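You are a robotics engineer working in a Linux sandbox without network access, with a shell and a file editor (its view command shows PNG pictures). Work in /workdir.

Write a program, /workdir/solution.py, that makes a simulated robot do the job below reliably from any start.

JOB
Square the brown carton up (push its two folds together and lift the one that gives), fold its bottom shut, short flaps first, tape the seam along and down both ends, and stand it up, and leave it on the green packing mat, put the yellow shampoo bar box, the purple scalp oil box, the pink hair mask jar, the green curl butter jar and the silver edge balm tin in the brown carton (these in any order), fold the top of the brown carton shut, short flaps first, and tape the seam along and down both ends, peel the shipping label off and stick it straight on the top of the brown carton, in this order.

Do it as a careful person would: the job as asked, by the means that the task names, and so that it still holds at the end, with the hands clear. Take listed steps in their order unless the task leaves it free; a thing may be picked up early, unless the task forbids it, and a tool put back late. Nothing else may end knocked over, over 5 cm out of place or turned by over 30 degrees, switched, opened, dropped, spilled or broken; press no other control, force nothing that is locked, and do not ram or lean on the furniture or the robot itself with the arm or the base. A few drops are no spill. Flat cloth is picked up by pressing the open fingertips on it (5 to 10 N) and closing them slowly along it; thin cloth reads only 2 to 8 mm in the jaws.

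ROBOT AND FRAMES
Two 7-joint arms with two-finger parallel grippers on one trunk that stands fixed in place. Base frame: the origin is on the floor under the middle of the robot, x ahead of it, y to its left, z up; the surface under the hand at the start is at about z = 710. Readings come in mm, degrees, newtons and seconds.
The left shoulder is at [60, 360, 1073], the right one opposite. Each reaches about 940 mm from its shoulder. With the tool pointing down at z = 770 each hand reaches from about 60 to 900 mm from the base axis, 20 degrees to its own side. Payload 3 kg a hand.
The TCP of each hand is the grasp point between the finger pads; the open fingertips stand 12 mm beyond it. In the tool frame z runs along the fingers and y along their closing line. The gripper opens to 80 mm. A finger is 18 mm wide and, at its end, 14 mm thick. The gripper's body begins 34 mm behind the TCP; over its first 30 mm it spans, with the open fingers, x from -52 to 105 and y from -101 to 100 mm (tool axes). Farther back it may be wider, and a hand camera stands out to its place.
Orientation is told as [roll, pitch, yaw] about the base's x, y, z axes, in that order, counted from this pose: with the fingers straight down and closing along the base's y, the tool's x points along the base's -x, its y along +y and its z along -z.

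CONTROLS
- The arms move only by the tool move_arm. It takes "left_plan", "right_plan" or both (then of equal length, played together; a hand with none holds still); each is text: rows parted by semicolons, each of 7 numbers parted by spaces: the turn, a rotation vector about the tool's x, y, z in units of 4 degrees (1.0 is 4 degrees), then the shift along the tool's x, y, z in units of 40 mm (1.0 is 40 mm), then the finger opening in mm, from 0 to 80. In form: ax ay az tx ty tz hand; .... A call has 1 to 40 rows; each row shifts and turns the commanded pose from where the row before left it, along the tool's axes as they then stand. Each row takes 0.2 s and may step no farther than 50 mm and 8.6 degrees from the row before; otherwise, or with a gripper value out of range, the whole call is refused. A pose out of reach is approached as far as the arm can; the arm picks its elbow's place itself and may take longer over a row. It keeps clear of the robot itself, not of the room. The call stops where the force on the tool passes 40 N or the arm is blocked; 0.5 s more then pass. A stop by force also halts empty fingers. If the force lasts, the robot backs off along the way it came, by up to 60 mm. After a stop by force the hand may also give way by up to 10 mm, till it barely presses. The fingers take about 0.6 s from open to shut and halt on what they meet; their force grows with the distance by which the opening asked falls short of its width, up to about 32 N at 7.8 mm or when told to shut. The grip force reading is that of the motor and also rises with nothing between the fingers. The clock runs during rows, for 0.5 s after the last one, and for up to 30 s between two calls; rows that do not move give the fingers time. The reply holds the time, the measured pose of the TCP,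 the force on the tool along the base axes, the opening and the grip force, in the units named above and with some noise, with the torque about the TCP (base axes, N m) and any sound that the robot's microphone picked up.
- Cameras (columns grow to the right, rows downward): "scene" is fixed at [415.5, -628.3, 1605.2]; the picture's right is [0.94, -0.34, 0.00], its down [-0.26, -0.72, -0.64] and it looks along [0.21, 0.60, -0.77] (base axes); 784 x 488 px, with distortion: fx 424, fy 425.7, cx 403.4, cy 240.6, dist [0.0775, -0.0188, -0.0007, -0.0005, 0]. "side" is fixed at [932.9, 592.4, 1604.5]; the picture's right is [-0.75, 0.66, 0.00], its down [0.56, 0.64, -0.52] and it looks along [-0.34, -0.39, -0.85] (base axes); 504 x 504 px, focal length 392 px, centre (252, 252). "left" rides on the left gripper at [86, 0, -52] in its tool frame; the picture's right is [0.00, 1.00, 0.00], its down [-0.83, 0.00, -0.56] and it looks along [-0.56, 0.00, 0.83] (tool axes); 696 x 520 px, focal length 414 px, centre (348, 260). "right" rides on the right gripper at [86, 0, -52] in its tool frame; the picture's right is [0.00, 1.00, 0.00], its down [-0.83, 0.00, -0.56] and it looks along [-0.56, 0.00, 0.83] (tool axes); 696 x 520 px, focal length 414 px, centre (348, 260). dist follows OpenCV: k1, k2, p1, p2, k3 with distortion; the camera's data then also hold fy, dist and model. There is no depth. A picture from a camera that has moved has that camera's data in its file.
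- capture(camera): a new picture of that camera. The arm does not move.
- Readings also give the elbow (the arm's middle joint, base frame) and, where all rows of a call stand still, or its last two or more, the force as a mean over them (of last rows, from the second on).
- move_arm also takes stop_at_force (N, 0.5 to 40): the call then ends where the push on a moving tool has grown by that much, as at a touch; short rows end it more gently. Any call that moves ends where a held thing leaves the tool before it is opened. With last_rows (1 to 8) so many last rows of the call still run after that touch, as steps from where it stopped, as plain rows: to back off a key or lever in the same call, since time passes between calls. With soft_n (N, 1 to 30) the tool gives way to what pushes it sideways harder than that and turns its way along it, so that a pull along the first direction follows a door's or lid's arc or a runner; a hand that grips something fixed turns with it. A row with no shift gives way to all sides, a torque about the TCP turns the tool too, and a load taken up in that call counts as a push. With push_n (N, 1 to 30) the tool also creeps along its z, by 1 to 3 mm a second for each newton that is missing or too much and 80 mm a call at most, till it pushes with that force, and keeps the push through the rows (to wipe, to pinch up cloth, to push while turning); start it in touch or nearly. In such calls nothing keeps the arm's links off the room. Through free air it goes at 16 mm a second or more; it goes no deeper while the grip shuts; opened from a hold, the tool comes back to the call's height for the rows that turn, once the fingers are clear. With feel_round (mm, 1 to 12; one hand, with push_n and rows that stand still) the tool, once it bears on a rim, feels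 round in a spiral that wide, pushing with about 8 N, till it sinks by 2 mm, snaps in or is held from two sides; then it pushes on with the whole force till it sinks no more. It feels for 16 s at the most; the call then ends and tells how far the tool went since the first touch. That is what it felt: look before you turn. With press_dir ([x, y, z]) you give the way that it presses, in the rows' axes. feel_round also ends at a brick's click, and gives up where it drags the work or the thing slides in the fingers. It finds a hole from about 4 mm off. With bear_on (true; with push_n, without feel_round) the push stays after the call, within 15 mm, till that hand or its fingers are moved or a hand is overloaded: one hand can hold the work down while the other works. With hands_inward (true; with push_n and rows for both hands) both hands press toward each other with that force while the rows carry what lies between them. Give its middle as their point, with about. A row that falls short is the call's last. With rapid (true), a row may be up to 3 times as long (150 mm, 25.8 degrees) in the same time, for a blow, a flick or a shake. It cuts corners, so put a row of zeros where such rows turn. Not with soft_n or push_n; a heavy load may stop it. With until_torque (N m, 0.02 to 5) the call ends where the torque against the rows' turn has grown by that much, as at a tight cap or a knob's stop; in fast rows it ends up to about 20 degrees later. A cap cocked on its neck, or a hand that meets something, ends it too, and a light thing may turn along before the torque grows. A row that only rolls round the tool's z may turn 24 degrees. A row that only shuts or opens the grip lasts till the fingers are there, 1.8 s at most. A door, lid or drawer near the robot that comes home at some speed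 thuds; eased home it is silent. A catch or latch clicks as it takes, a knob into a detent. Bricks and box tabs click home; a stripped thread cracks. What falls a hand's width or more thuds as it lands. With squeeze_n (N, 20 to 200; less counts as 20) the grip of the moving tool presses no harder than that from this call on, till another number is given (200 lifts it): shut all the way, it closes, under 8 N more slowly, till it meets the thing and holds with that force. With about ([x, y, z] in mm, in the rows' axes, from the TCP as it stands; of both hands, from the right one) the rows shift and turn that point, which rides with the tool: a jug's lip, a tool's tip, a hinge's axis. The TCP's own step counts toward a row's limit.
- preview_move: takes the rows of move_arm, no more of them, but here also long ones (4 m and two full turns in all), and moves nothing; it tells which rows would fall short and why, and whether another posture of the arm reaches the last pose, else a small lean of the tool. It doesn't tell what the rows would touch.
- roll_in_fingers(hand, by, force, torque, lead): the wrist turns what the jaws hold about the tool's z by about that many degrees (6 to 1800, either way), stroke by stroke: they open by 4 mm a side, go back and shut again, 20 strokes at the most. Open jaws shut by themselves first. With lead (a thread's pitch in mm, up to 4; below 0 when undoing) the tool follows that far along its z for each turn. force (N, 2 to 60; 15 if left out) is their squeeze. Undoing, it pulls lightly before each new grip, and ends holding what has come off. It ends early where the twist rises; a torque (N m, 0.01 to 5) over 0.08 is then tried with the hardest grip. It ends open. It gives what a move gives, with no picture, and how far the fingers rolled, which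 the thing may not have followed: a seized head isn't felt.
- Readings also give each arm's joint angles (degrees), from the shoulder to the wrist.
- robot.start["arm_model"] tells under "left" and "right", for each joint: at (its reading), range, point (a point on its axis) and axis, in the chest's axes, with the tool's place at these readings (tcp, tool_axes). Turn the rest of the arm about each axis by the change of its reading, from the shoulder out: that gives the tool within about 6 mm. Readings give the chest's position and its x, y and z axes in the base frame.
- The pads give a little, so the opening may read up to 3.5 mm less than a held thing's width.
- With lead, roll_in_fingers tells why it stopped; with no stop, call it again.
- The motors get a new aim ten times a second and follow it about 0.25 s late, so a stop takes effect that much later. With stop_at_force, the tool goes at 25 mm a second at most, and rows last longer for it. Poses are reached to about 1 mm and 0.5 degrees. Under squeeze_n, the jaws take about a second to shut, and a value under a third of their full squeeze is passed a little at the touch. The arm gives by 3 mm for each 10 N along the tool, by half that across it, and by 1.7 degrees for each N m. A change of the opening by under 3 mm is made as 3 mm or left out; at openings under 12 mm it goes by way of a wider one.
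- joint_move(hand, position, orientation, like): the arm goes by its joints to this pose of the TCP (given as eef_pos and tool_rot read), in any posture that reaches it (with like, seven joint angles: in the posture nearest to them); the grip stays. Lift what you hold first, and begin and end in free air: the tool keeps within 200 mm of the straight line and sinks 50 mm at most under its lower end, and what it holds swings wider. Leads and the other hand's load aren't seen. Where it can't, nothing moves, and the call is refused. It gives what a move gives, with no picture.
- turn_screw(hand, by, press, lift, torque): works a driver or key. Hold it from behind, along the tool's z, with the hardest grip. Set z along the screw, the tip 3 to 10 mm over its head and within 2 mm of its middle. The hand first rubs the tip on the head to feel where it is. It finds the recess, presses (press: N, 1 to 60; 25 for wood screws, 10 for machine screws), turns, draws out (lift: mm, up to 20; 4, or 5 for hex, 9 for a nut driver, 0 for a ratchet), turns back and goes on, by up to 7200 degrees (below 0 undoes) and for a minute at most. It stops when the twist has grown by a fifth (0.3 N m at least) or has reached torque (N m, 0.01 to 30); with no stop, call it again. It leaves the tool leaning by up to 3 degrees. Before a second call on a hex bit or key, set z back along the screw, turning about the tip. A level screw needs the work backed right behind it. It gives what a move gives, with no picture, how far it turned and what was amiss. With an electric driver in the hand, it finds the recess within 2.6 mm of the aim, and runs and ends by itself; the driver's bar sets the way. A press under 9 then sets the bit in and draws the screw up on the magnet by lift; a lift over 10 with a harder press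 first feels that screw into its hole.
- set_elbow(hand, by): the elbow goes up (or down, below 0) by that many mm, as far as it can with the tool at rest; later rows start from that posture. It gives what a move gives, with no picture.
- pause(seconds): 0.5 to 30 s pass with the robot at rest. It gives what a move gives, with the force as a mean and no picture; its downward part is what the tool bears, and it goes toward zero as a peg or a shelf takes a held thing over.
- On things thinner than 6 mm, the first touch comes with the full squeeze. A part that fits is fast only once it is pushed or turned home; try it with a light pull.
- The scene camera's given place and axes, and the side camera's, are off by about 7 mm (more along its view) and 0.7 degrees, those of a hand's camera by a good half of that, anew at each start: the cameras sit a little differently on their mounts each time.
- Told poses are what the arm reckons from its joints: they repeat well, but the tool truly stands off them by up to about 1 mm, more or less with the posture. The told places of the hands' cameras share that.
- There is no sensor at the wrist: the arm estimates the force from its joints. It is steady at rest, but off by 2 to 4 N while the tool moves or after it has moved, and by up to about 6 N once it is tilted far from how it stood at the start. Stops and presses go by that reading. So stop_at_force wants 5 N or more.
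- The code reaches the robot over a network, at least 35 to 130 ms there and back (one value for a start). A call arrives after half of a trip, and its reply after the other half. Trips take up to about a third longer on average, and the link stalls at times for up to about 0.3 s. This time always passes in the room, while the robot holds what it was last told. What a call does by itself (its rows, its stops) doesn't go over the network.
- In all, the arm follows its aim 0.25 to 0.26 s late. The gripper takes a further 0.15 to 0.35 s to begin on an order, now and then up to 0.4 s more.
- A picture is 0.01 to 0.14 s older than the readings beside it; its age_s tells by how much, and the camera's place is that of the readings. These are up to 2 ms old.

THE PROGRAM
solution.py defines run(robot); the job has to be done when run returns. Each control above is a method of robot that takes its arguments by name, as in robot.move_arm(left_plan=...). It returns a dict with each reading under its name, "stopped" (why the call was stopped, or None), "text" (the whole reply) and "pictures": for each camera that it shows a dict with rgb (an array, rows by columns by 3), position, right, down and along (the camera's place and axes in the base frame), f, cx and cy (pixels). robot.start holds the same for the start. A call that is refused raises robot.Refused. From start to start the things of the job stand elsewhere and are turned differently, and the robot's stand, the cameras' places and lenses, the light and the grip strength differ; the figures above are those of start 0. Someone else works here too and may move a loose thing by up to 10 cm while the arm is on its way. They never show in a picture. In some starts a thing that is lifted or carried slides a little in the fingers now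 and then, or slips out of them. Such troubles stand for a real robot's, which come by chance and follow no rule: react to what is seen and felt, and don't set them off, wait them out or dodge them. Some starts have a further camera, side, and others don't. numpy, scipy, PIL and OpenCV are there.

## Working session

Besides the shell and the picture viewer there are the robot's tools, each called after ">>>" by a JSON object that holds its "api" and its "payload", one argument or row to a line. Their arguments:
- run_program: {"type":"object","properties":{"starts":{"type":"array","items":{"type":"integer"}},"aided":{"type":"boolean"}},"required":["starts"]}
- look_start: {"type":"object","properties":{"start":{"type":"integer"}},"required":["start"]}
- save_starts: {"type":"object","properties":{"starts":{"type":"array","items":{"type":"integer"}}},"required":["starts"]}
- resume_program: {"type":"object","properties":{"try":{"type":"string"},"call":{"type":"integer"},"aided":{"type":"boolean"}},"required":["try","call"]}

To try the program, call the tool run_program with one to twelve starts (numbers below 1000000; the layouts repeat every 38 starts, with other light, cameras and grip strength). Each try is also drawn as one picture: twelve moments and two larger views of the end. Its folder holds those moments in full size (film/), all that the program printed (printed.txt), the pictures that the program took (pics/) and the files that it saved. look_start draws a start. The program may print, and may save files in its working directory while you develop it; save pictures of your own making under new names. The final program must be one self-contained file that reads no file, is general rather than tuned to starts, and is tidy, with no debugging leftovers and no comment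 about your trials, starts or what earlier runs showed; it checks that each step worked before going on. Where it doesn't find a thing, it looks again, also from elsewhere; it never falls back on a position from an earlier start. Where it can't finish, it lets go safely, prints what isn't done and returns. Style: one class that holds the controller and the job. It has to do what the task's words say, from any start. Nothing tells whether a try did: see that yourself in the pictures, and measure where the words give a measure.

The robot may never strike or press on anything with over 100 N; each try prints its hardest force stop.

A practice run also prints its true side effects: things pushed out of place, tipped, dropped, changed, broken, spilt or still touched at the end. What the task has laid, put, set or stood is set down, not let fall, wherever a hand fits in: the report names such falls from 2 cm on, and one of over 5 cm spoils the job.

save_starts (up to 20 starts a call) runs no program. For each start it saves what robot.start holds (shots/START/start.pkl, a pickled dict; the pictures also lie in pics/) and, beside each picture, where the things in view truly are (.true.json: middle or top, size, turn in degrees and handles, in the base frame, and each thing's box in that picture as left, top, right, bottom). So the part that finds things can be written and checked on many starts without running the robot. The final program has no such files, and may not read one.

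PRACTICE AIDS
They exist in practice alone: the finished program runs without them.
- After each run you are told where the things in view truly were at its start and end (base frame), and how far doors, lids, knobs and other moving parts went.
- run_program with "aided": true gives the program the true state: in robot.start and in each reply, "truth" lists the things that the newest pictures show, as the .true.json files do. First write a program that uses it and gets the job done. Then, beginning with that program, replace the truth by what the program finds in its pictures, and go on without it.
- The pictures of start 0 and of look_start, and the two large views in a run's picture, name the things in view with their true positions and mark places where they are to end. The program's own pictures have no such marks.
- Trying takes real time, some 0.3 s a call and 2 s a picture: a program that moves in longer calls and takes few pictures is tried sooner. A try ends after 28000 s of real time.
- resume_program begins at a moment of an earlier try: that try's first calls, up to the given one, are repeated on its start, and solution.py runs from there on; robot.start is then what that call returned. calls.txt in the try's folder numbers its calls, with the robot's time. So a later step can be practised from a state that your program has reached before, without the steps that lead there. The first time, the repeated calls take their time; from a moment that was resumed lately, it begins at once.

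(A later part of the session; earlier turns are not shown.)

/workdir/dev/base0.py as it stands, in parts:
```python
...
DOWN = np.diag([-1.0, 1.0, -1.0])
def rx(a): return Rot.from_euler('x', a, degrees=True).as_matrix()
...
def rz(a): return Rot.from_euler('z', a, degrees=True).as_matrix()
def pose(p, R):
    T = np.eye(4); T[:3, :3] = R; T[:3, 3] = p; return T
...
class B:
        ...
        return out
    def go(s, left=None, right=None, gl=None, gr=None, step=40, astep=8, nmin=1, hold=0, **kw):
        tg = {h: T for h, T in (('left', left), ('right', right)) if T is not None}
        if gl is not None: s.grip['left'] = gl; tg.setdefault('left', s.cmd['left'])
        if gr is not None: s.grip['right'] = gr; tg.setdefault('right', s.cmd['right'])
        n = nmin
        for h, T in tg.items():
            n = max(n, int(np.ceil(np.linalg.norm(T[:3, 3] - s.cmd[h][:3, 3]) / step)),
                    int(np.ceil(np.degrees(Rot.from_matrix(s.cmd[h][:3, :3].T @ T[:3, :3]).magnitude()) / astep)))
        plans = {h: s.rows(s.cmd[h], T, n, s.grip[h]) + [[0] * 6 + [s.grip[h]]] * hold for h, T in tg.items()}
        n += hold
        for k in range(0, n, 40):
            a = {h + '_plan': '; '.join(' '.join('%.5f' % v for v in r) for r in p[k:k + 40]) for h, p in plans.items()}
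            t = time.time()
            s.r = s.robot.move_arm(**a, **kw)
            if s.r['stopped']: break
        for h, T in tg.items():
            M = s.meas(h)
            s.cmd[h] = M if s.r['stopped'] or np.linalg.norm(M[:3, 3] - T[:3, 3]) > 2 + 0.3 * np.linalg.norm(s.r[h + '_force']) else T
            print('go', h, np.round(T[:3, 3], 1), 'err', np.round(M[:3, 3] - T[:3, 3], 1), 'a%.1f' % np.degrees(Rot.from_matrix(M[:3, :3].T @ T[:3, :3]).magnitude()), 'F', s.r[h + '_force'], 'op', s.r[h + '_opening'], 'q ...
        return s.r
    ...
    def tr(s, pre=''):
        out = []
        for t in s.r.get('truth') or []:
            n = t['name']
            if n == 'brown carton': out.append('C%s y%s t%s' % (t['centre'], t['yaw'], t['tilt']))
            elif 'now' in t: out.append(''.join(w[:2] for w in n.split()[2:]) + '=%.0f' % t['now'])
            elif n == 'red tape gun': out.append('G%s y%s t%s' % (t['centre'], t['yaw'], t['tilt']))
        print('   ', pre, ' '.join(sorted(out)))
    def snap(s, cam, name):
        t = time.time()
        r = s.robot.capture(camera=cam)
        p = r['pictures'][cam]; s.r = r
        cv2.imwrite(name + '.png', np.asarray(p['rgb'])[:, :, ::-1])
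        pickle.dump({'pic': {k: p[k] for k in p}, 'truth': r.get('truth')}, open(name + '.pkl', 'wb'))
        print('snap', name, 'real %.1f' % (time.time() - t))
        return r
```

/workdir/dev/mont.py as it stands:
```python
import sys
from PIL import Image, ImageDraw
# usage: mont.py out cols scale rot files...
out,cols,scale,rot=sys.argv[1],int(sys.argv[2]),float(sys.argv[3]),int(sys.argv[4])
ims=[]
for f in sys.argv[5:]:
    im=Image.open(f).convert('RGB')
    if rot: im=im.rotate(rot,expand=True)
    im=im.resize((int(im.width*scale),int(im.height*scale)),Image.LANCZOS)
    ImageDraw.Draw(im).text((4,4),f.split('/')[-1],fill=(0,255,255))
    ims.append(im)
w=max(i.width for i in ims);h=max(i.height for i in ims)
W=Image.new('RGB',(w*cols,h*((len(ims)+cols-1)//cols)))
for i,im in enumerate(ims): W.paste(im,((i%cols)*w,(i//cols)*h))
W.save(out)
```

View /workdir/v/a.png

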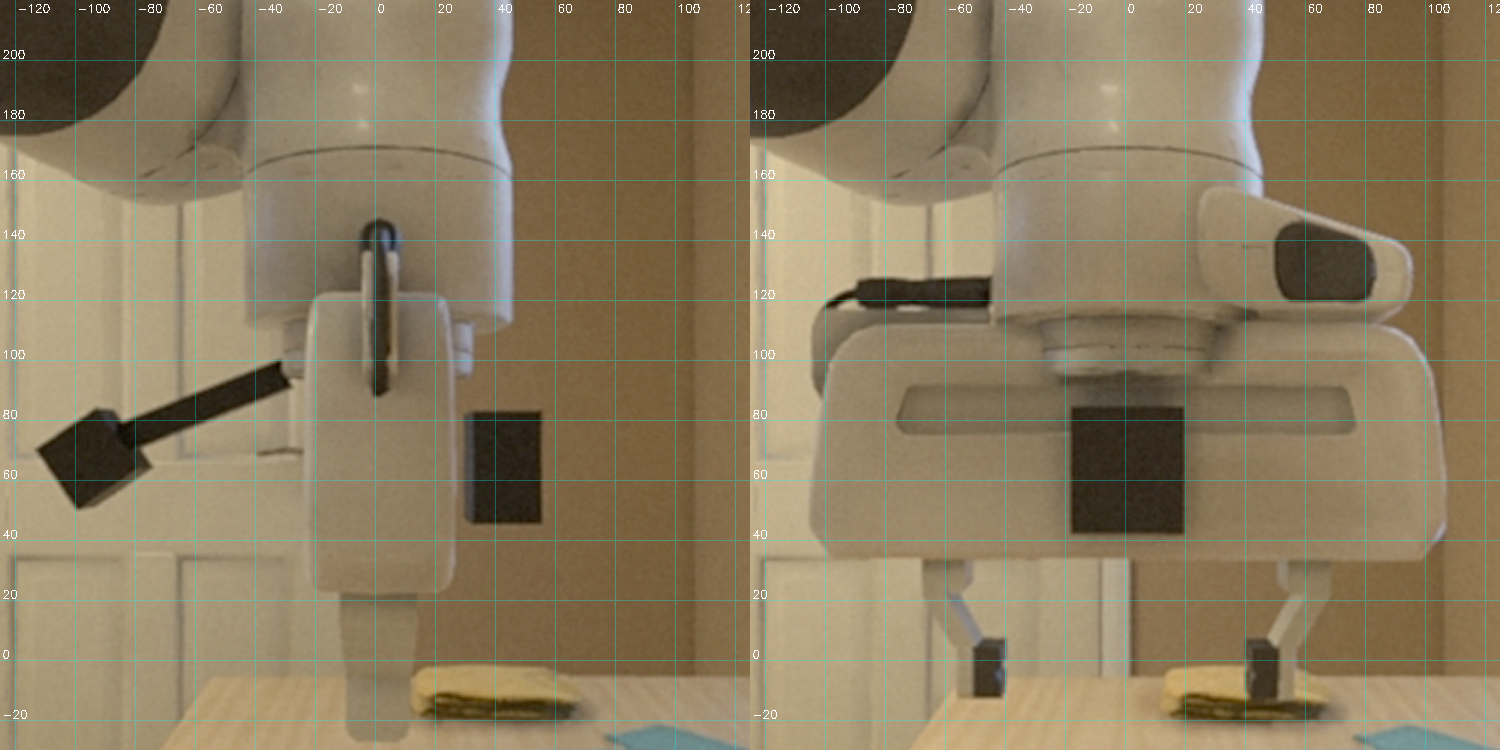

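View /workdir/v/b.png

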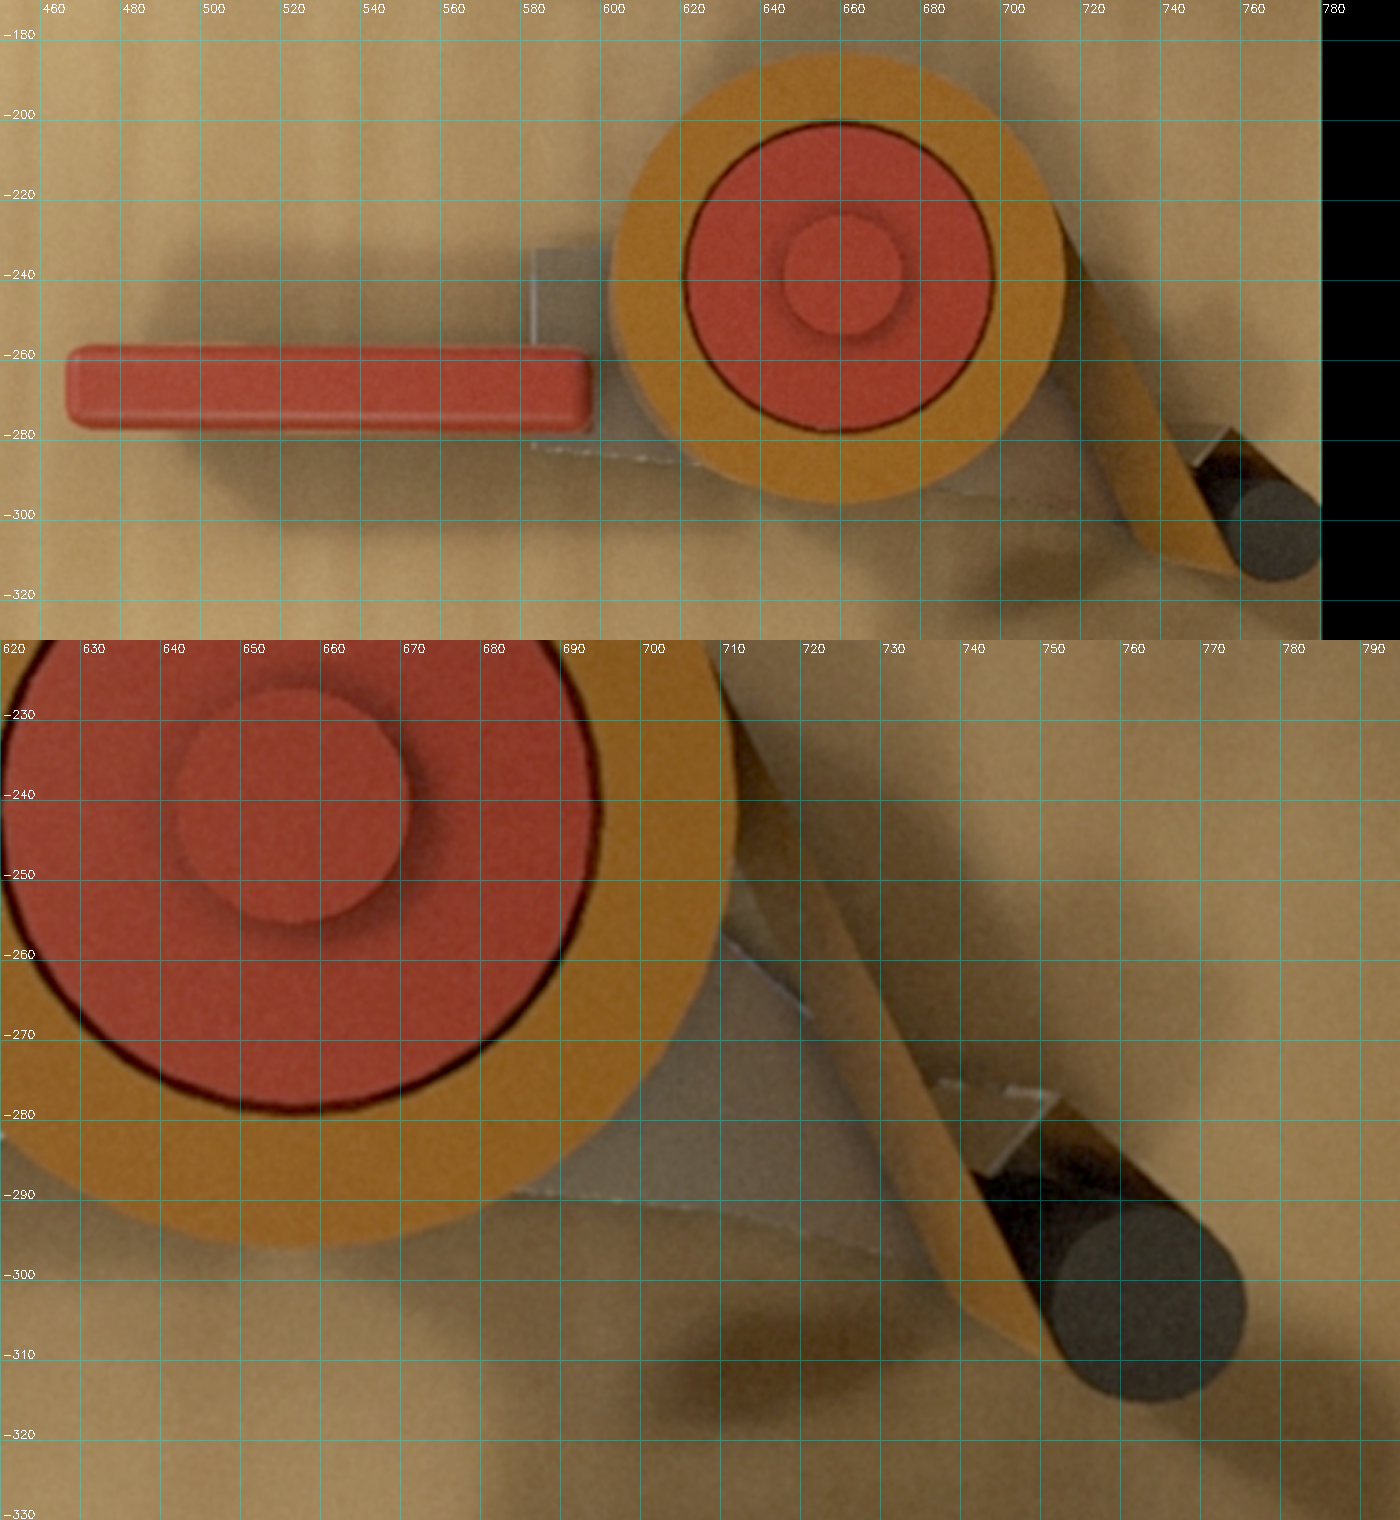

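```bash
cd /workdir
cat > dev/e3.py <<'EOF'
def run(robot):
    b = B(robot)
    c = [t for t in robot.start['truth'] if t['name'] == 'brown carton'][0]
    yaw = c['yaw'] + 90
    C = pose([c['centre'][0], c['centre'][1], 712], rz(yaw))   # x: tube axis, y: to the left
    def L(y, z, tilt): return C @ pose([0, y, z], rx(-tilt) @ rz(-90) @ DOWN)
    def R(y, z, tilt): return C @ pose([0, y, z], rx(tilt) @ rz(90) @ DOWN)
    b.go(right=R(-272, 200, 0), gr=40)
    b.go(left=L(130, 200, 10), gl=40)
    b.go(left=L(125, 40, 10), right=R(-272, 40, 0))
    b.go(left=L(125, 15, 10), right=R(-272, 12, 0), step=10)
    b.snap('right', 'r0'); b.snap('left', 'l0'); b.snap('side', 's0'); b.tr()
    b.go(left=L(116, 15, 10), right=R(-266, 12, 0), step=3); b.tr()
    for k in range(5):
        b.go(right=R(-264 + k, 12 + 2 * k, 0), step=3); b.tr()
    for th in (8, 12, 16, 20, 30):
        a = np.radians(th)
        b.go(right=R(-105 - 150 * np.cos(a) - 9 + 4, 150 * np.sin(a) + 6, 0), step=3); b.tr()
    b.snap('right', 'r1'); b.snap('left', 'l1'); b.snap('side', 's1'); b.snap('scene', 'c1'); b.tr()
EOF
cat dev/base0.py dev/e3.py > solution.py
```

```text
(no output)
```

>>> {"api": "run_program", "payload": {
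  "starts": [0],
  "aided": true
}}

```text
start 0: the program ran to its end; ended at 23 s after 22 calls; force stops 0; side effects: pk carton right is still touched; pk carton left is still touched; picture: runs/005_start0/film.png
truly, at the start (base frame, mm): brown carton middle [675.0, 123.0, 714.0], turned -85.0 degrees; green packing mat top [660.0, 55.0, 712.0], turned -90.0 degrees; yellow shampoo bar box middle [687.0, 489.0, 725.0], turned -23.0 degrees; brown carton inside top [631.0, 119.0, 790.0], turned -85.0 degrees; purple scalp oil box middle [729.0, 384.0, 727.0], turned -65.0 degrees; pink hair mask jar middle [592.0, 341.0, 731.0], turned 34.0 degrees; green curl butter jar middle [403.0, 332.0, 731.0], turned 111.0 degrees; silver edge balm tin middle [920.0, 211.0, 724.0], turned 70.0 degrees; shipping label middle [706.0, -417.0, 785.0], turned -95.0 degrees; brown carton back bottom flap middle [600.0, -34.0, 723.0], turned to 0.0 degrees (shut 90.0, open 0.0); brown carton right bottom flap middle [607.0, -64.0, 716.0], turned to -0.0 degrees (shut 90.0, open 0.0); brown carton back wall middle [689.0, -26.0, 723.0], turned to 178.0 degrees (shut 90.0, open 0.0); brown carton front bottom flap middle [586.0, 115.0, 714.0], turned to 0.0 degrees (shut 90.0, open 0.0); brown carton right wall middle [692.0, -56.0, 716.0], turned to 2.0 degrees (shut 90.0, open 0.0); brown carton left bottom flap middle [588.0, 146.0, 720.0], turned to 0.0 degrees (shut 90.0, open 0.0); red tape gun middle [620.0, -250.0, 739.0], turned 0.0 degrees
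truly, at the end (base frame, mm): brown carton middle [675.0, 132.0, 733.0], turned -85.0 degrees; yellow shampoo bar box middle [687.0, 489.0, 725.0], turned -23.0 degrees; brown carton inside top [630.0, 142.0, 809.0], turned -85.0 degrees; purple scalp oil box middle [729.0, 384.0, 727.0], turned -65.0 degrees; pink hair mask jar middle [592.0, 341.0, 731.0], turned 34.0 degrees; green curl butter jar middle [403.0, 332.0, 731.0], turned 111.0 degrees; silver edge balm tin middle [920.0, 211.0, 724.0], turned 70.0 degrees; shipping label middle [706.0, -417.0, 785.0], turned -95.0 degrees; brown carton left wall middle [672.0, 163.0, 734.0], turned to 2.1 degrees (shut 90.0, open 0.0); brown carton right wall middle [691.0, -44.0, 769.0], turned to 2.1 degrees (shut 90.0, open 0.0); brown carton back wall middle [688.0, -13.0, 770.0], turned to 178.0 degrees (shut 90.0, open 0.0); brown carton left top flap middle [757.0, 171.0, 734.0], turned to 0.0 degrees (shut 90.0, open 0.0); brown carton left bottom flap middle [588.0, 155.0, 734.0], turned to 0.0 degrees (shut 90.0, open 0.0); brown carton right bottom flap middle [607.0, -51.0, 769.0], turned to -0.0 degrees (shut 90.0, open 0.0); brown carton right top flap middle [776.0, -36.0, 769.0], turned to -0.0 degrees (shut 90.0, open 0.0); brown carton front top flap middle [764.0, 140.0, 733.0], turned to -0.0 degrees (shut 90.0, open 0.0)
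truly, parts that move: brown carton back bottom flap turns from 90 (shut) to 0 (open) degrees: 0 at the start, 0 to 0 on the way, 0 at the end; brown carton right bottom flap turns from 90 (shut) to 0 (open) degrees: -0 at the start, -0 to -0 on the way, -0 at the end; brown carton back wall turns from 90 (shut) to 0 (open) degrees: 178 at the start, 178 to 178 on the way, 178 at the end; brown carton front bottom flap turns from 90 (shut) to 0 (open) degrees: 0 at the start, 0 to 0 on the way, 0 at the end; brown carton right wall turns from 90 (shut) to 0 (open) degrees: 2 at the start, 2 to 2.1 on the way, 2.1 at the end; brown carton left bottom flap turns from 90 (shut) to 0 (open) degrees: 0 at the start, 0 to 0 on the way, 0 at the end; brown carton right top flap turns from 90 (shut) to 0 (open) degrees: -0 at the start, -0 to -0 on the way, -0 at the end; brown carton back top flap turns from 90 (shut) to 0 (open) degrees: 0 at the start, 0 to 0 on the way, 0 at the end
0.4, -2.2] op 40.0 q [ 12  53   7  93 -10  35 -70]  real 1.1 t 11.2
     C[675.0, 123.0, 714.0] y-85.0 t0 G[620.0, -250.0, 739.0] y0.0 t0 bawa=178 letofl=0 lewa=2 ribofl=-0 ritofl=-0 riwa=2
go right [ 697.9 -139.   726. ] err [0.8 0.1 0.5] a0.2 F [1.2, -1.0, -2.5] op 40.0 q [ 12  53   7  93 -10  35 -70]  real 1.9 t 12.0
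     C[675.0, 123.0, 714.0] y-85.0 t0 G[620.0, -250.0, 739.0] y0.0 t0 bawa=178 letofl=0 lewa=2 ribofl=-0 ritofl=-0 riwa=2
go right [ 697.8 -138.   728. ] err [ 0.4 -0.4  0.5] a0.2 F [-0.1, -2.8, -2.1] op 40.0 q [ 13  52   7  93 -10  36 -70]  real 1.5 t 12.8
     C[675.0, 124.0, 714.0] y-85.0 t0 bawa=178 lebofl=0 letofl=0 lewa=2 ribofl=-0 ritofl=-0 riwa=2
go right [ 697.7 -137.   730. ] err [-0.2 -1.1  0.4] a0.2 F [0.4, -4.1, -2.8] op 40.0 q [ 13  52   7  93 -10  36 -70]  real 1.5 t 13.7
     C[675.0, 124.0, 715.0] y-85.0 t0 bawa=178 lebofl=0 letofl=0 lewa=2 ribofl=-0 ritofl=-0 riwa=2
go right [ 697.7 -136.   732. ] err [ 0.7 -1.3  0.4] a0.2 F [-0.3, -4.8, -2.6] op 40.0 q [ 13  52   7  93 -10  36 -70]  real 1.4 t 14.5
     C[675.0, 125.0, 715.0] y-85.0 t1 bawa=178 lebofl=0 letofl=0 lewa=2 ribofl=-0 ritofl=-0 riwa=2
go right [ 697.5 -134.6  738.9] err [ 0.8 -2.2  0.5] a0.3 F [-0.8, -4.4, -1.9] op 40.0 q [ 13  51   7  93 -10  36 -70]  real 2.2 t 15.7
     C[675.0, 125.0, 717.0] y-85.0 t2 bawa=178 lebofl=0 letofl=0 lewa=2 ribofl=-0 ritofl=-0 riwa=2
go right [ 697.4 -132.7  749.2] err [ 0.8 -2.5  0.5] a0.3 F [0.8, -5.9, -2.6] op 40.0 q [ 13  50   8  94 -10  37 -69]  real 3.6 t 17.1
     C[675.0, 126.0, 720.0] y-85.0 t4 bawa=178 lebofl=0 letofl=0 lewa=2 ribofl=-0 ritofl=-0 riwa=2
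go right [ 697.2 -130.2  759.3] err [ 0.5 -3.3  1.4] a0.4 F [-1.0, -9.1, -0.2] op 40.0 q [ 14  48   7  94  -9  38 -70]  real 3.8 t 18.6
     C[675.0, 127.0, 723.0] y-85.0 t5 bawa=178 lebofl=0 letofl=0 lewa=2 ribofl=-0 ritofl=-0 riwa=2
go right [ 696.9 -127.   769.3] err [ 1.2 -4.5  1.4] a0.5 F [-0.3, -9.7, -1.0] op 40.0 q [ 14  47   7  95  -9  39 -70]  real 3.0 t 20.0
     C[675.0, 128.0, 726.0] y-85.0 t7 bawa=178 lebofl=0 letofl=0 lewa=2 ribofl=-0 ritofl=-0 riwa=2
go right [ 695.9 -116.   793. ] err [ 2.4 -8.6  1.2] a0.7 F [0.9, -17.4, 1.5] op 40.0 q [ 14  45   7  95  -9  41 -69]  real 4.9 t 22.4
     C[675.0, 132.0, 733.0] y-85.0 t11 bawa=178 lebofl=0 letofl=0 lewa=2 ribofl=-0 ritofl=-0 riwa=2
snap r1 real 2.0
snap l1 real 1.2
snap s1 real 1.3
snap c1 real 1.8
     C[675.0, 132.0, 733.0] y-85.0 t11 bawa=178 frtofl=-0 lebofl=0 letofl=0 lewa=2 ribofl=-0 ritofl=-0 riwa=2
```

```bash
cd /workdir; R=runs/005_start0; cut -c1-130 $R/printed.txt | grep -v snap | head -24; python3 dev/mont.py v/a.png 2 1.0 180 $R/r0.png $R/l0.png $R/r1.png $R/l1.png;python3 dev/mont.py v/b.png 2 1.0 0 $R/s1.png $R/c1.png
```

```text
go right [ 698.7 -148.   912. ] err [0.4 0.1 1.1] a0.2 F [-0.3, 0.2, -1.7] op 40.0 q [ 10  32   9  97  -6  51 -73]  real 3.1 t 3.0
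go left [663.7 252.5 912. ] err [-0.3 -0.  -0.2] a0.3 F [-0.3, 0.9, 0.1] op 40.0 q [  2  22   6 115  11  42 -85]  real 2.6 t 5.8
go left [664.1 247.5 752. ] err [0.5 0.5 0.6] a0.1 F [-0.1, 1.5, 1.0] op 40.0 q [  2  41   8 112  11  26 -87]  real 2.7 t 7.5
go right [ 698.7 -148.   752. ] err [0.5 0.4 1.2] a0.2 F [-1.6, 1.0, 0.0] op 40.0 q [ 12  49   7  95 -10  37 -71]  real 2.7 t 7.5
go left [664.1 247.5 727. ] err [ 0.4 -0.3 -0.2] a0.1 F [-0.2, 0.4, 0.6] op 40.0 q [  2  45   8 110  11  24 -87]  real 1.1 t 8.7
go right [ 698.7 -148.   724. ] err [-0.   0.3  0.1] a0.2 F [0.7, -0.6, -1.2] op 40.0 q [ 12  53   7  93 -10  35 -70]  real 1.1 t 
     C[675.0, 123.0, 714.0] y-85.0 t0 G[620.0, -250.0, 739.0] y0.0 t0 bawa=178 letofl=0 lewa=2 ribofl=-0 ritofl=-0 riwa=2
go left [664.9 238.6 727. ] err [ 0.  -0.5  0. ] a0.1 F [1.3, 1.9, -0.2] op 40.0 q [  3  45   8 110  10  24 -86]  real 1.6 t 10.3
go right [ 698.2 -142.   724. ] err [ 0.5 -0.2  0.6] a0.2 F [0.5, 0.3, -0.9] op 40.0 q [ 12  53   7  93 -10  35 -70]  real 1.6 t 1
     C[675.0, 123.0, 714.0] y-85.0 t0 G[620.0, -250.0, 739.0] y0.0 t0 bawa=178 lebofl=0 letofl=0 lewa=2 ribofl=-0 riwa=2
go right [ 698. -140.  724.] err [0.2 0.1 0.7] a0.2 F [0.4, -0.4, -2.2] op 40.0 q [ 12  53   7  93 -10  35 -70]  real 1.1 t 11.2
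     C[675.0, 123.0, 714.0] y-85.0 t0 G[620.0, -250.0, 739.0] y0.0 t0 bawa=178 letofl=0 lewa=2 ribofl=-0 ritofl=-0 riwa=2
go right [ 697.9 -139.   726. ] err [0.8 0.1 0.5] a0.2 F [1.2, -1.0, -2.5] op 40.0 q [ 12  53   7  93 -10  35 -70]  real 1.9 t 12.
     C[675.0, 123.0, 714.0] y-85.0 t0 G[620.0, -250.0, 739.0] y0.0 t0 bawa=178 letofl=0 lewa=2 ribofl=-0 ritofl=-0 riwa=2
go right [ 697.8 -138.   728. ] err [ 0.4 -0.4  0.5] a0.2 F [-0.1, -2.8, -2.1] op 40.0 q [ 13  52   7  93 -10  36 -70]  real 1.5 t
     C[675.0, 124.0, 714.0] y-85.0 t0 bawa=178 lebofl=0 letofl=0 lewa=2 ribofl=-0 ritofl=-0 riwa=2
go right [ 697.7 -137.   730. ] err [-0.2 -1.1  0.4] a0.2 F [0.4, -4.1, -2.8] op 40.0 q [ 13  52   7  93 -10  36 -70]  real 1.5 t 
     C[675.0, 124.0, 715.0] y-85.0 t0 bawa=178 lebofl=0 letofl=0 lewa=2 ribofl=-0 ritofl=-0 riwa=2
go right [ 697.7 -136.   732. ] err [ 0.7 -1.3  0.4] a0.2 F [-0.3, -4.8, -2.6] op 40.0 q [ 13  52   7  93 -10  36 -70]  real 1.4 t
     C[675.0, 125.0, 715.0] y-85.0 t1 bawa=178 lebofl=0 letofl=0 lewa=2 ribofl=-0 ritofl=-0 riwa=2
go right [ 697.5 -134.6  738.9] err [ 0.8 -2.2  0.5] a0.3 F [-0.8, -4.4, -1.9] op 40.0 q [ 13  51   7  93 -10  36 -70]  real 2.2 t
     C[675.0, 125.0, 717.0] y-85.0 t2 bawa=178 lebofl=0 letofl=0 lewa=2 ribofl=-0 ritofl=-0 riwa=2
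go right [ 697.4 -132.7  749.2] err [ 0.8 -2.5  0.5] a0.3 F [0.8, -5.9, -2.6] op 40.0 q [ 13  50   8  94 -10  37 -69]  real 3.6 t 
     C[675.0, 126.0, 720.0] y-85.0 t4 bawa=178 lebofl=0 letofl=0 lewa=2 ribofl=-0 ritofl=-0 riwa=2
```

View /workdir/v/a.png

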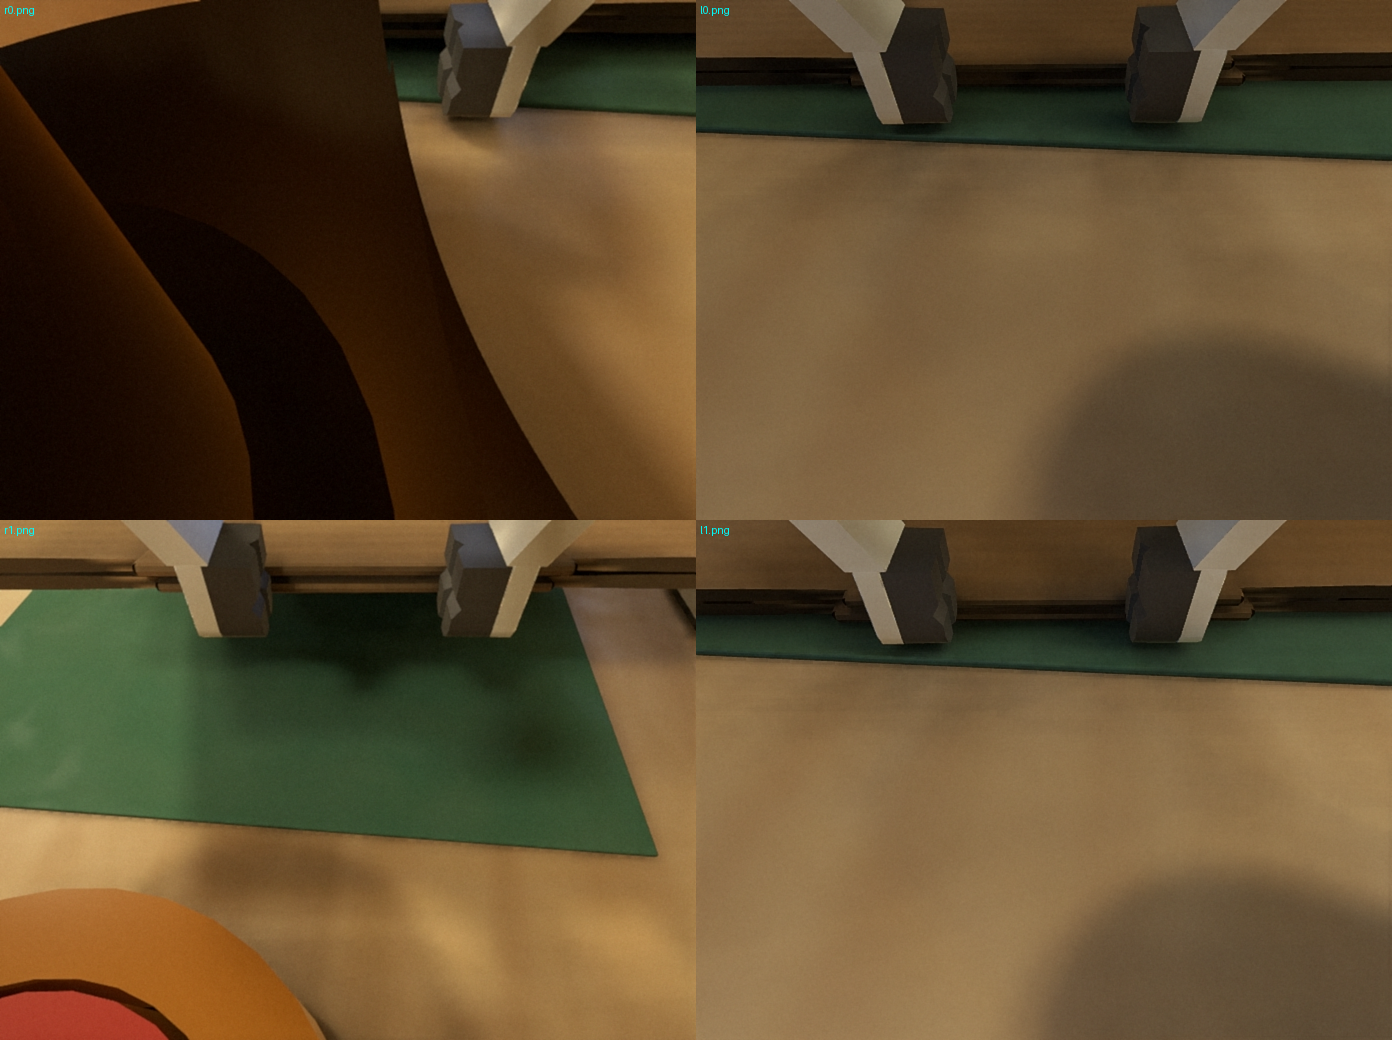

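```bash
cd /workdir; tail -8 runs/005_start0/calls.txt; cat > dev/e4.py <<'EOF'
def run(robot):
    b = B(robot); b.grip = {'left': 40, 'right': 40}
    C = pose([675, 123, 712], rz(5))
    def L(y, z, tilt): return C @ pose([0, y, z], rx(-tilt) @ rz(-90) @ DOWN)
    def R(y, z, tilt): return C @ pose([0, y, z], rx(tilt) @ rz(90) @ DOWN)
    y, z = -105 - 150 * np.cos(np.radians(30)) - 5, 81
    b.cmd = {'left': L(116, 15, 10), 'right': R(y, z, 0)}
    for k in range(8):
        b.go(right=R(y + 3 * k + 3, z, 0), step=3); b.tr(str(b.r['left_force']))
        if b.r['stopped']: break
    b.snap('right', 'r1'); b.snap('left', 'l1'); b.snap('side', 's1'); b.snap('scene', 'c1'); b.tr()
EOF
cat dev/base0.py dev/e4.py > solution.py
```

```text
15 17.1 s move_arm
16 18.6 s move_arm
17 20.0 s move_arm
18 22.4 s move_arm
19 22.5 s capture
20 22.7 s capture
21 22.8 s capture
22 23.0 s capture
```

>>> {"api": "resume_program", "payload": {
  "try": "005_start0",
  "call": 22,
  "aided": true
}}

```text
start 0: the program ran to its end; ended at 30 s after 10 calls; force stops 1, the hardest at 42 N; side effects: none; picture: runs/006_start0/film.png
truly, at the start (base frame, mm): brown carton middle [675.0, 123.0, 714.0], turned -85.0 degrees; green packing mat top [660.0, 55.0, 712.0], turned -90.0 degrees; yellow shampoo bar box middle [687.0, 489.0, 725.0], turned -23.0 degrees; brown carton inside top [631.0, 119.0, 790.0], turned -85.0 degrees; purple scalp oil box middle [729.0, 384.0, 727.0], turned -65.0 degrees; pink hair mask jar middle [592.0, 341.0, 731.0], turned 34.0 degrees; green curl butter jar middle [403.0, 332.0, 731.0], turned 111.0 degrees; silver edge balm tin middle [920.0, 211.0, 724.0], turned 70.0 degrees; shipping label middle [706.0, -417.0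, 785.0], turned -95.0 degrees; brown carton back bottom flap middle [600.0, -34.0, 723.0], turned to 0.0 degrees (shut 90.0, open 0.0); brown carton right bottom flap middle [607.0, -64.0, 716.0], turned to -0.0 degrees (shut 90.0, open 0.0); brown carton back wall middle [689.0, -26.0, 723.0], turned to 178.0 degrees (shut 90.0, open 0.0); brown carton front bottom flap middle [586.0, 115.0, 714.0], turned to 0.0 degrees (shut 90.0, open 0.0); brown carton right wall middle [692.0, -56.0, 716.0], turned to 2.0 degrees (shut 90.0, open 0.0); brown carton left bottom flap middle [588.0, 146.0, 720.0], turned to 0.0 degrees (shut 90.0, open 0.0); red tape gun middle [620.0, -250.0, 739.0], turned 0.0 degrees
truly, at the end (base frame, mm): brown carton middle [676.0, 140.0, 714.0], turned -85.0 degrees; green packing mat top [660.0, 55.0, 712.0], turned -90.0 degrees; yellow shampoo bar box middle [687.0, 489.0, 725.0], turned -23.0 degrees; brown carton inside top [632.0, 136.0, 791.0], turned -85.0 degrees; purple scalp oil box middle [729.0, 384.0, 727.0], turned -65.0 degrees; pink hair mask jar middle [592.0, 341.0, 731.0], turned 34.0 degrees; green curl butter jar middle [403.0, 332.0, 731.0], turned 111.0 degrees; silver edge balm tin middle [920.0, 211.0, 724.0], turned 70.0 degrees; shipping label middle [706.0, -417.0, 785.0], turned -95.0 degrees; brown carton left wall middle [673.0, 170.0, 720.0], turned to 2.0 degrees (shut 90.0, open 0.0); brown carton right wall middle [692.0, -40.0, 716.0], turned to 2.0 degrees (shut 90.0, open 0.0); brown carton left top flap middle [758.0, 178.0, 720.0], turned to 0.0 degrees (shut 90.0, open 0.0); brown carton left bottom flap middle [589.0, 162.0, 720.0], turned to 0.0 degrees (shut 90.0, open 0.0); brown carton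 back wall middle [689.0, -9.0, 723.0], turned to 178.0 degrees (shut 90.0, open 0.0); brown carton right top flap middle [777.0, -32.0, 716.0], turned to 0.0 degrees (shut 90.0, open 0.0); brown carton right bottom flap middle [607.0, -47.0, 716.0], turned to -0.0 degrees (shut 90.0, open 0.0)
truly, parts that move: brown carton back bottom flap turns from 90 (shut) to 0 (open) degrees: 0 at the start, 0 to 0 on the way, 0 at the end; brown carton right bottom flap turns from 90 (shut) to 0 (open) degrees: -0 at the start, -0 to -0 on the way, -0 at the end; brown carton back wall turns from 90 (shut) to 0 (open) degrees: 178 at the start, 177.9 to 178 on the way, 178 at the end; brown carton front bottom flap turns from 90 (shut) to 0 (open) degrees: 0 at the start, 0 to 0 on the way, 0 at the end; brown carton right wall turns from 90 (shut) to 0 (open) degrees: 2 at the start, 2 to 2.1 on the way, 2 at the end; brown carton left bottom flap turns from 90 (shut) to 0 (open) degrees: 0 at the start, 0 to 0 on the way, 0 at the end; brown carton right top flap turns from 90 (shut) to 0 (open) degrees: -0 at the start, -0 to -0 on the way, 0 at the end; brown carton back top flap turns from 90 (shut) to 0 (open) degrees: 0 at the start, 0 to 0 on the way, 0 at the end
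go right [ 695.6 -113.   793. ] err [  2.6 -10.3   1.6] a0.7 F [0.7, -18.3, 2.1] op 40.0 q [ 14  45   7  94  -9  41 -69]  real 2.1 t 24.0
    [-0.1, 17.1, -1.1] C[675.0, 133.0, 733.0] y-85.0 t11 bawa=178 frtofl=-0 lebofl=0 letofl=0 lewa=2 ribofl=-0 riwa=2
go right [ 695.4 -110.   793. ] err [ 2.9 -6.7  0.8] a0.1 F [1.9, -30.7, 4.5] op 40.0 q [ 14  45   8  94  -8  41 -69]  real 3.1 t 25.6
    [-1.8, 29.4, -0.8] C[675.0, 140.0, 733.0] y-85.0 t11 bawa=178 frtofl=-0 lebofl=0 letofl=0 lewa=2 ribofl=-0 riwa=2
go right [ 695.1 -107.   793. ] err [ 3.  -8.5  1.4] a0.1 F [2.7, -34.9, 5.2] op 40.0 q [ 14  45   8  94  -8  41 -69]  real 1.7 t 26.8
    [-2.5, 31.2, -0.9] C[675.0, 141.0, 733.0] y-85.0 t11 bawa=178 frtofl=-0 lebofl=0 letofl=0 lewa=2 ribofl=-0 riwa=2
go right [ 694.9 -104.   793. ] err [ 2.9 -9.7  1.8] a0.5 F [2.3, -36.6, 5.0] op 40.0 q [ 15  46   7  94  -9  42 -68]  real 2.2 t 27.8
    [-3.5, 34.8, -0.2] C[675.0, 143.0, 733.0] y-85.0 t11 bawa=178 frtofl=-0 lebofl=0 letofl=0 lewa=2 ribofl=-0 riwa=2
go right [ 694.6 -101.   793. ] err [  3.6 -11.5   1.9] a0.6 F [2.5, -38.7, 7.1] op 40.0 q [ 15  46   7  94  -9  42 -68]  real 2.2 t 28.8
    [-3.5, 36.5, -0.3] C[676.0, 144.0, 733.0] y-85.0 t11 bawa=178 frtofl=-0 lebofl=0 letofl=0 lewa=2 ribofl=-0 riwa=2
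go right [694.3 -98.1 793. ] err [  3.9 -13.1   1.6] a0.8 F [0.1, 1.0, 0.0] op 40.0 q [ 15  46   7  93  -9  42 -68] stopped in row 2 (right hand): the force on the tool passed its limit at 42 N (the readings are from after the stop); the commanded pose is now the measured one real 2.8 t 29.8
    [0.8, 0.5, 0.3] C[676.0, 140.0, 714.0] y-85.0 t0 bawa=178 frtofl=-0 lebofl=0 letofl=0 lewa=2 ribofl=-0 riwa=2
snap r1 real 1.3
snap l1 real 1.2
snap s1 real 1.2
snap c1 real 1.7
     C[676.0, 140.0, 714.0] y-85.0 t0 bawa=178 lebofl=0 letofl=0 lewa=2 ribofl=-0 ritofl=0 riwa=2
```

```bash
cd /workdir; python3 - <<'EOF'
s=open('dev/base0.py').read()
s=s.replace("'=%.0f' % t['now']","'=%.1f' % t['now']")
s=s.replace("hold=0, **kw):","hold=0, quiet=False, **kw):")
s=s.replace("            print('go', h,","            if not quiet or s.r['stopped']: print('go', h,")
s=s.replace("    def snap(s","""    def thing(s, name):
        for t in s.r.get('truth') or []:
            if t['name'] == name: return t
    def theta(s):
        for t in s.r.get('truth') or []:
            if t['name'] in ('brown carton right wall', 'brown carton left wall'): return t['now']
            if t['name'] == 'brown carton back wall': return 180 - t['now']
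    def snap(s""")
open('dev/base0.py','w').write(s)
EOF
cat > dev/e5.py <<'EOF'
def run(robot):
    b = B(robot)
    def frame():
        c = b.thing('brown carton')
        return pose([c['centre'][0], c['centre'][1], 712], rz(c['yaw'] + 90))
    def tip(C, y, z, tilt, yaw, side):
        # lower inner edge of the finger tips at y, z
        Rm = rx(-side * tilt) @ rz(yaw) @ DOWN
        half = 9 if yaw else 14
        inner = rx(-side * tilt) @ [0, -side * half, -12]
        return C @ pose(np.array([0, y, z]) - inner, Rm)
    C = frame()
    b.go(right=tip(C, -265, 200, 0, 90, -1), gr=40, quiet=True)
    b.go(left=tip(C, 115, 200, 0, -90, 1), gl=40, quiet=True)
    for name, tl, zl, tr, zr, lift, yl, yr in (('vert', 0, 0.7, 0, 2, 8, -90, 90), ('long walls', 0, 0.7, -8, 2, 8, -90, 90), ('edge', -10, 3.5, -10, 8.7, 8, -90, 90),
                                              ('back', 0, 0.7, 0, 2, 8, 0, 0)):
        C = frame(); g = 40 if yl else 0
        if not yl:
            b.go(left=tip(C, 115, 120, tl, -90, 1), right=tip(C, -262, 120, tr, 90, -1), quiet=True)
            b.go(left=tip(C, 115, 120, tl, yl, 1), right=tip(C, -262, 120, tr, yr, -1), quiet=True)
        b.go(left=tip(C, 112, 30, tl, yl, 1), right=tip(C, -262, 30, tr, yr, -1), gl=g, gr=g, quiet=True)
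        b.go(left=tip(C, 107, zl, tl, yl, 1), right=tip(C, -257, zr, tr, yr, -1), step=10, quiet=True)
        print(name)
        for k, (d, h) in enumerate(((1.5, 0), (3, lift), (5, lift), (7, lift), (9, lift), (9, lift + 10))):
            b.go(left=tip(C, 105 - d, zl, tl, yl, 1), right=tip(C, -255 + d, zr + h, tr, yr, -1), step=4, quiet=True)
            c = b.thing('brown carton')
            print('  ', d, h, 'theta', b.theta(), c['centre'], c['tilt'], b.r['left_force'], b.r['right_force'], b.r['left_eef_pos'], b.r['right_eef_pos'])
            if b.r['stopped']: break
        if b.theta() > 4: break
        b.go(left=tip(C, 108, zl, tl, yl, 1), right=tip(C, -258, zr, tr, yr, -1), step=10, quiet=True)
    b.snap('right', 'r1'); b.snap('left', 'l1'); b.tr()
EOF
cat dev/base0.py dev/e5.py > solution.py
```

```text
(no output)
```

>>> {"api": "run_program", "payload": {
  "starts": [0],
  "aided": true
}}

```text
start 0: the program ran to its end; ended at 16 s after 12 calls; force stops 0; side effects: pk carton is still touched; pk carton right is still touched; pk carton back is still touched; pk carton left is still touched; picture: runs/007_start0/film.png
truly, at the start (base frame, mm): brown carton middle [675.0, 123.0, 714.0], turned -85.0 degrees; green packing mat top [660.0, 55.0, 712.0], turned -90.0 degrees; yellow shampoo bar box middle [687.0, 489.0, 725.0], turned -23.0 degrees; brown carton inside top [631.0, 119.0, 790.0], turned -85.0 degrees; purple scalp oil box middle [729.0, 384.0, 727.0], turned -65.0 degrees; pink hair mask jar middle [592.0, 341.0, 731.0], turned 34.0 degrees; green curl butter jar middle [403.0, 332.0, 731.0], turned 111.0 degrees; silver edge balm tin middle [920.0, 211.0, 724.0], turned 70.0 degrees; shipping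 label middle [706.0, -417.0, 785.0], turned -95.0 degrees; brown carton back bottom flap middle [600.0, -34.0, 723.0], turned to 0.0 degrees (shut 90.0, open 0.0); brown carton right bottom flap middle [607.0, -64.0, 716.0], turned to -0.0 degrees (shut 90.0, open 0.0); brown carton back wall middle [689.0, -26.0, 723.0], turned to 178.0 degrees (shut 90.0, open 0.0); brown carton front bottom flap middle [586.0, 115.0, 714.0], turned to 0.0 degrees (shut 90.0, open 0.0); brown carton right wall middle [692.0, -56.0, 716.0], turned to 2.0 degrees (shut 90.0, open 0.0); brown carton left bottom flap middle [588.0, 146.0, 720.0], turned to 0.0 degrees (shut 90.0, open 0.0); red tape gun middle [620.0, -250.0, 739.0], turned 0.0 degrees
truly, at the end (base frame, mm): brown carton middle [676.0, 120.0, 714.0], turned -85.0 degrees; green packing mat top [660.0, 55.0, 712.0], turned -90.0 degrees; yellow shampoo bar box middle [687.0, 489.0, 725.0], turned -23.0 degrees; brown carton inside top [632.0, 116.0, 790.0], turned -85.0 degrees; purple scalp oil box middle [729.0, 384.0, 727.0], turned -65.0 degrees; pink hair mask jar middle [592.0, 341.0, 731.0], turned 34.0 degrees; green curl butter jar middle [403.0, 332.0, 731.0], turned 111.0 degrees; silver edge balm tin middle [920.0, 211.0, 724.0], turned 70.0 degrees; shipping label middle [706.0, -417.0, 785.0], turned -95.0 degrees; brown carton left wall middle [673.0, 151.0, 728.0], turned to 8.4 degrees (shut 90.0, open 0.0); brown carton right wall middle [692.0, -59.0, 725.0], turned to 8.4 degrees (shut 90.0, open 0.0); brown carton back wall middle [689.0, -28.0, 739.0], turned to 171.6 degrees (shut 90.0, open 0.0); brown carton left top flap middle [758.0, 159.0, 728.0], turned to 0.0 degrees (shut 90.0,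 open 0.0); brown carton left bottom flap middle [589.0, 143.0, 728.0], turned to 0.0 degrees (shut 90.0, open 0.0); red tape gun middle [620.0, -250.0, 739.0], turned 0.0 degrees; brown carton right bottom flap middle [608.0, -66.0, 725.0], turned to -0.0 degrees (shut 90.0, open 0.0)
truly, parts that move: brown carton back bottom flap turns from 90 (shut) to 0 (open) degrees: 0 at the start, 0 to 0 on the way, 0 at the end; brown carton right bottom flap turns from 90 (shut) to 0 (open) degrees: -0 at the start, -0 to -0 on the way, -0 at the end; brown carton back wall turns from 90 (shut) to 0 (open) degrees: 178 at the start, 171.6 to 178 on the way, 171.6 at the end; brown carton front bottom flap turns from 90 (shut) to 0 (open) degrees: 0 at the start, 0 to 0 on the way, 0 at the end; brown carton right wall turns from 90 (shut) to 0 (open) degrees: 2 at the start, 2 to 8.4 on the way, 8.4 at the end; brown carton left bottom flap turns from 90 (shut) to 0 (open) degrees: 0 at the start, 0 to 0 on the way, 0 at the end; brown carton right top flap turns from 90 (shut) to 0 (open) degrees: -0 at the start, -0 to -0 on the way, -0 at the end; brown carton back top flap turns from 90 (shut) to 0 (open) degrees: 0 at the start, 0 to 0 on the way, 0 at the end
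vert
   1.5 0 theta 2.0 [675.0, 123.0, 714.0] 0 [-0.5, 4.4, -0.1] [0.2, -2.3, -0.5] [664.7, 235.8, 725.1] [698.8, -139.4, 727.0]
   3 8 theta 2.0 [675.0, 122.0, 716.0] 1 [-0.8, 7.0, 0.1] [0.0, -5.5, -0.4] [665.1, 235.6, 725.1] [698.6, -139.3, 734.5]
   5 8 theta 2.0 [675.0, 122.0, 716.0] 1 [-1.5, 11.1, 1.0] [0.8, -10.2, 0.0] [665.4, 235.4, 725.0] [698.8, -139.5, 734.1]
   7 8 theta 2.0 [675.0, 122.0, 716.0] 1 [-1.3, 14.5, 0.9] [0.5, -13.9, 0.3] [665.4, 235.4, 725.1] [699.1, -139.3, 734.6]
   9 8 theta 2.0 [675.0, 125.0, 715.0] 1 [-2.1, 23.0, 2.8] [2.5, -23.3, -0.4] [665.9, 238.2, 725.1] [698.0, -136.7, 733.3]
   9 18 theta 8.4 [676.0, 120.0, 714.0] 0 [-1.7, 31.6, 5.5] [1.4, -28.8, 0.4] [666.6, 233.2, 724.9] [699.1, -140.4, 743.8]
snap r1 real 1.3
snap l1 real 1.2
     C[676.0, 120.0, 714.0] y-85.0 t0 G[620.0, -250.0, 739.0] y0.0 t0 bawa=171.7 lebofl=0.0 letofl=0.0 lewa=8.4 ribofl=-0.0 riwa=8.4
```

```bash
cd /workdir; cut -c1-250 $(ls -d runs/*|tail -1)/printed.txt
```

```text
vert
   1.5 0 theta 2.0 [675.0, 123.0, 714.0] 0 [-0.5, 4.4, -0.1] [0.2, -2.3, -0.5] [664.7, 235.8, 725.1] [698.8, -139.4, 727.0]
   3 8 theta 2.0 [675.0, 122.0, 716.0] 1 [-0.8, 7.0, 0.1] [0.0, -5.5, -0.4] [665.1, 235.6, 725.1] [698.6, -139.3, 734.5]
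   5 8 theta 2.0 [675.0, 122.0, 716.0] 1 [-1.5, 11.1, 1.0] [0.8, -10.2, 0.0] [665.4, 235.4, 725.0] [698.8, -139.5, 734.1]
   7 8 theta 2.0 [675.0, 122.0, 716.0] 1 [-1.3, 14.5, 0.9] [0.5, -13.9, 0.3] [665.4, 235.4, 725.1] [699.1, -139.3, 734.6]
   9 8 theta 2.0 [675.0, 125.0, 715.0] 1 [-2.1, 23.0, 2.8] [2.5, -23.3, -0.4] [665.9, 238.2, 725.1] [698.0, -136.7, 733.3]
   9 18 theta 8.4 [676.0, 120.0, 714.0] 0 [-1.7, 31.6, 5.5] [1.4, -28.8, 0.4] [666.6, 233.2, 724.9] [699.1, -140.4, 743.8]
snap r1 real 1.3
snap l1 real 1.2
     C[676.0, 120.0, 714.0] y-85.0 t0 G[620.0, -250.0, 739.0] y0.0 t0 bawa=171.7 lebofl=0.0 letofl=0.0 lewa=8.4 ribofl=-0.0 riwa=8.4
```

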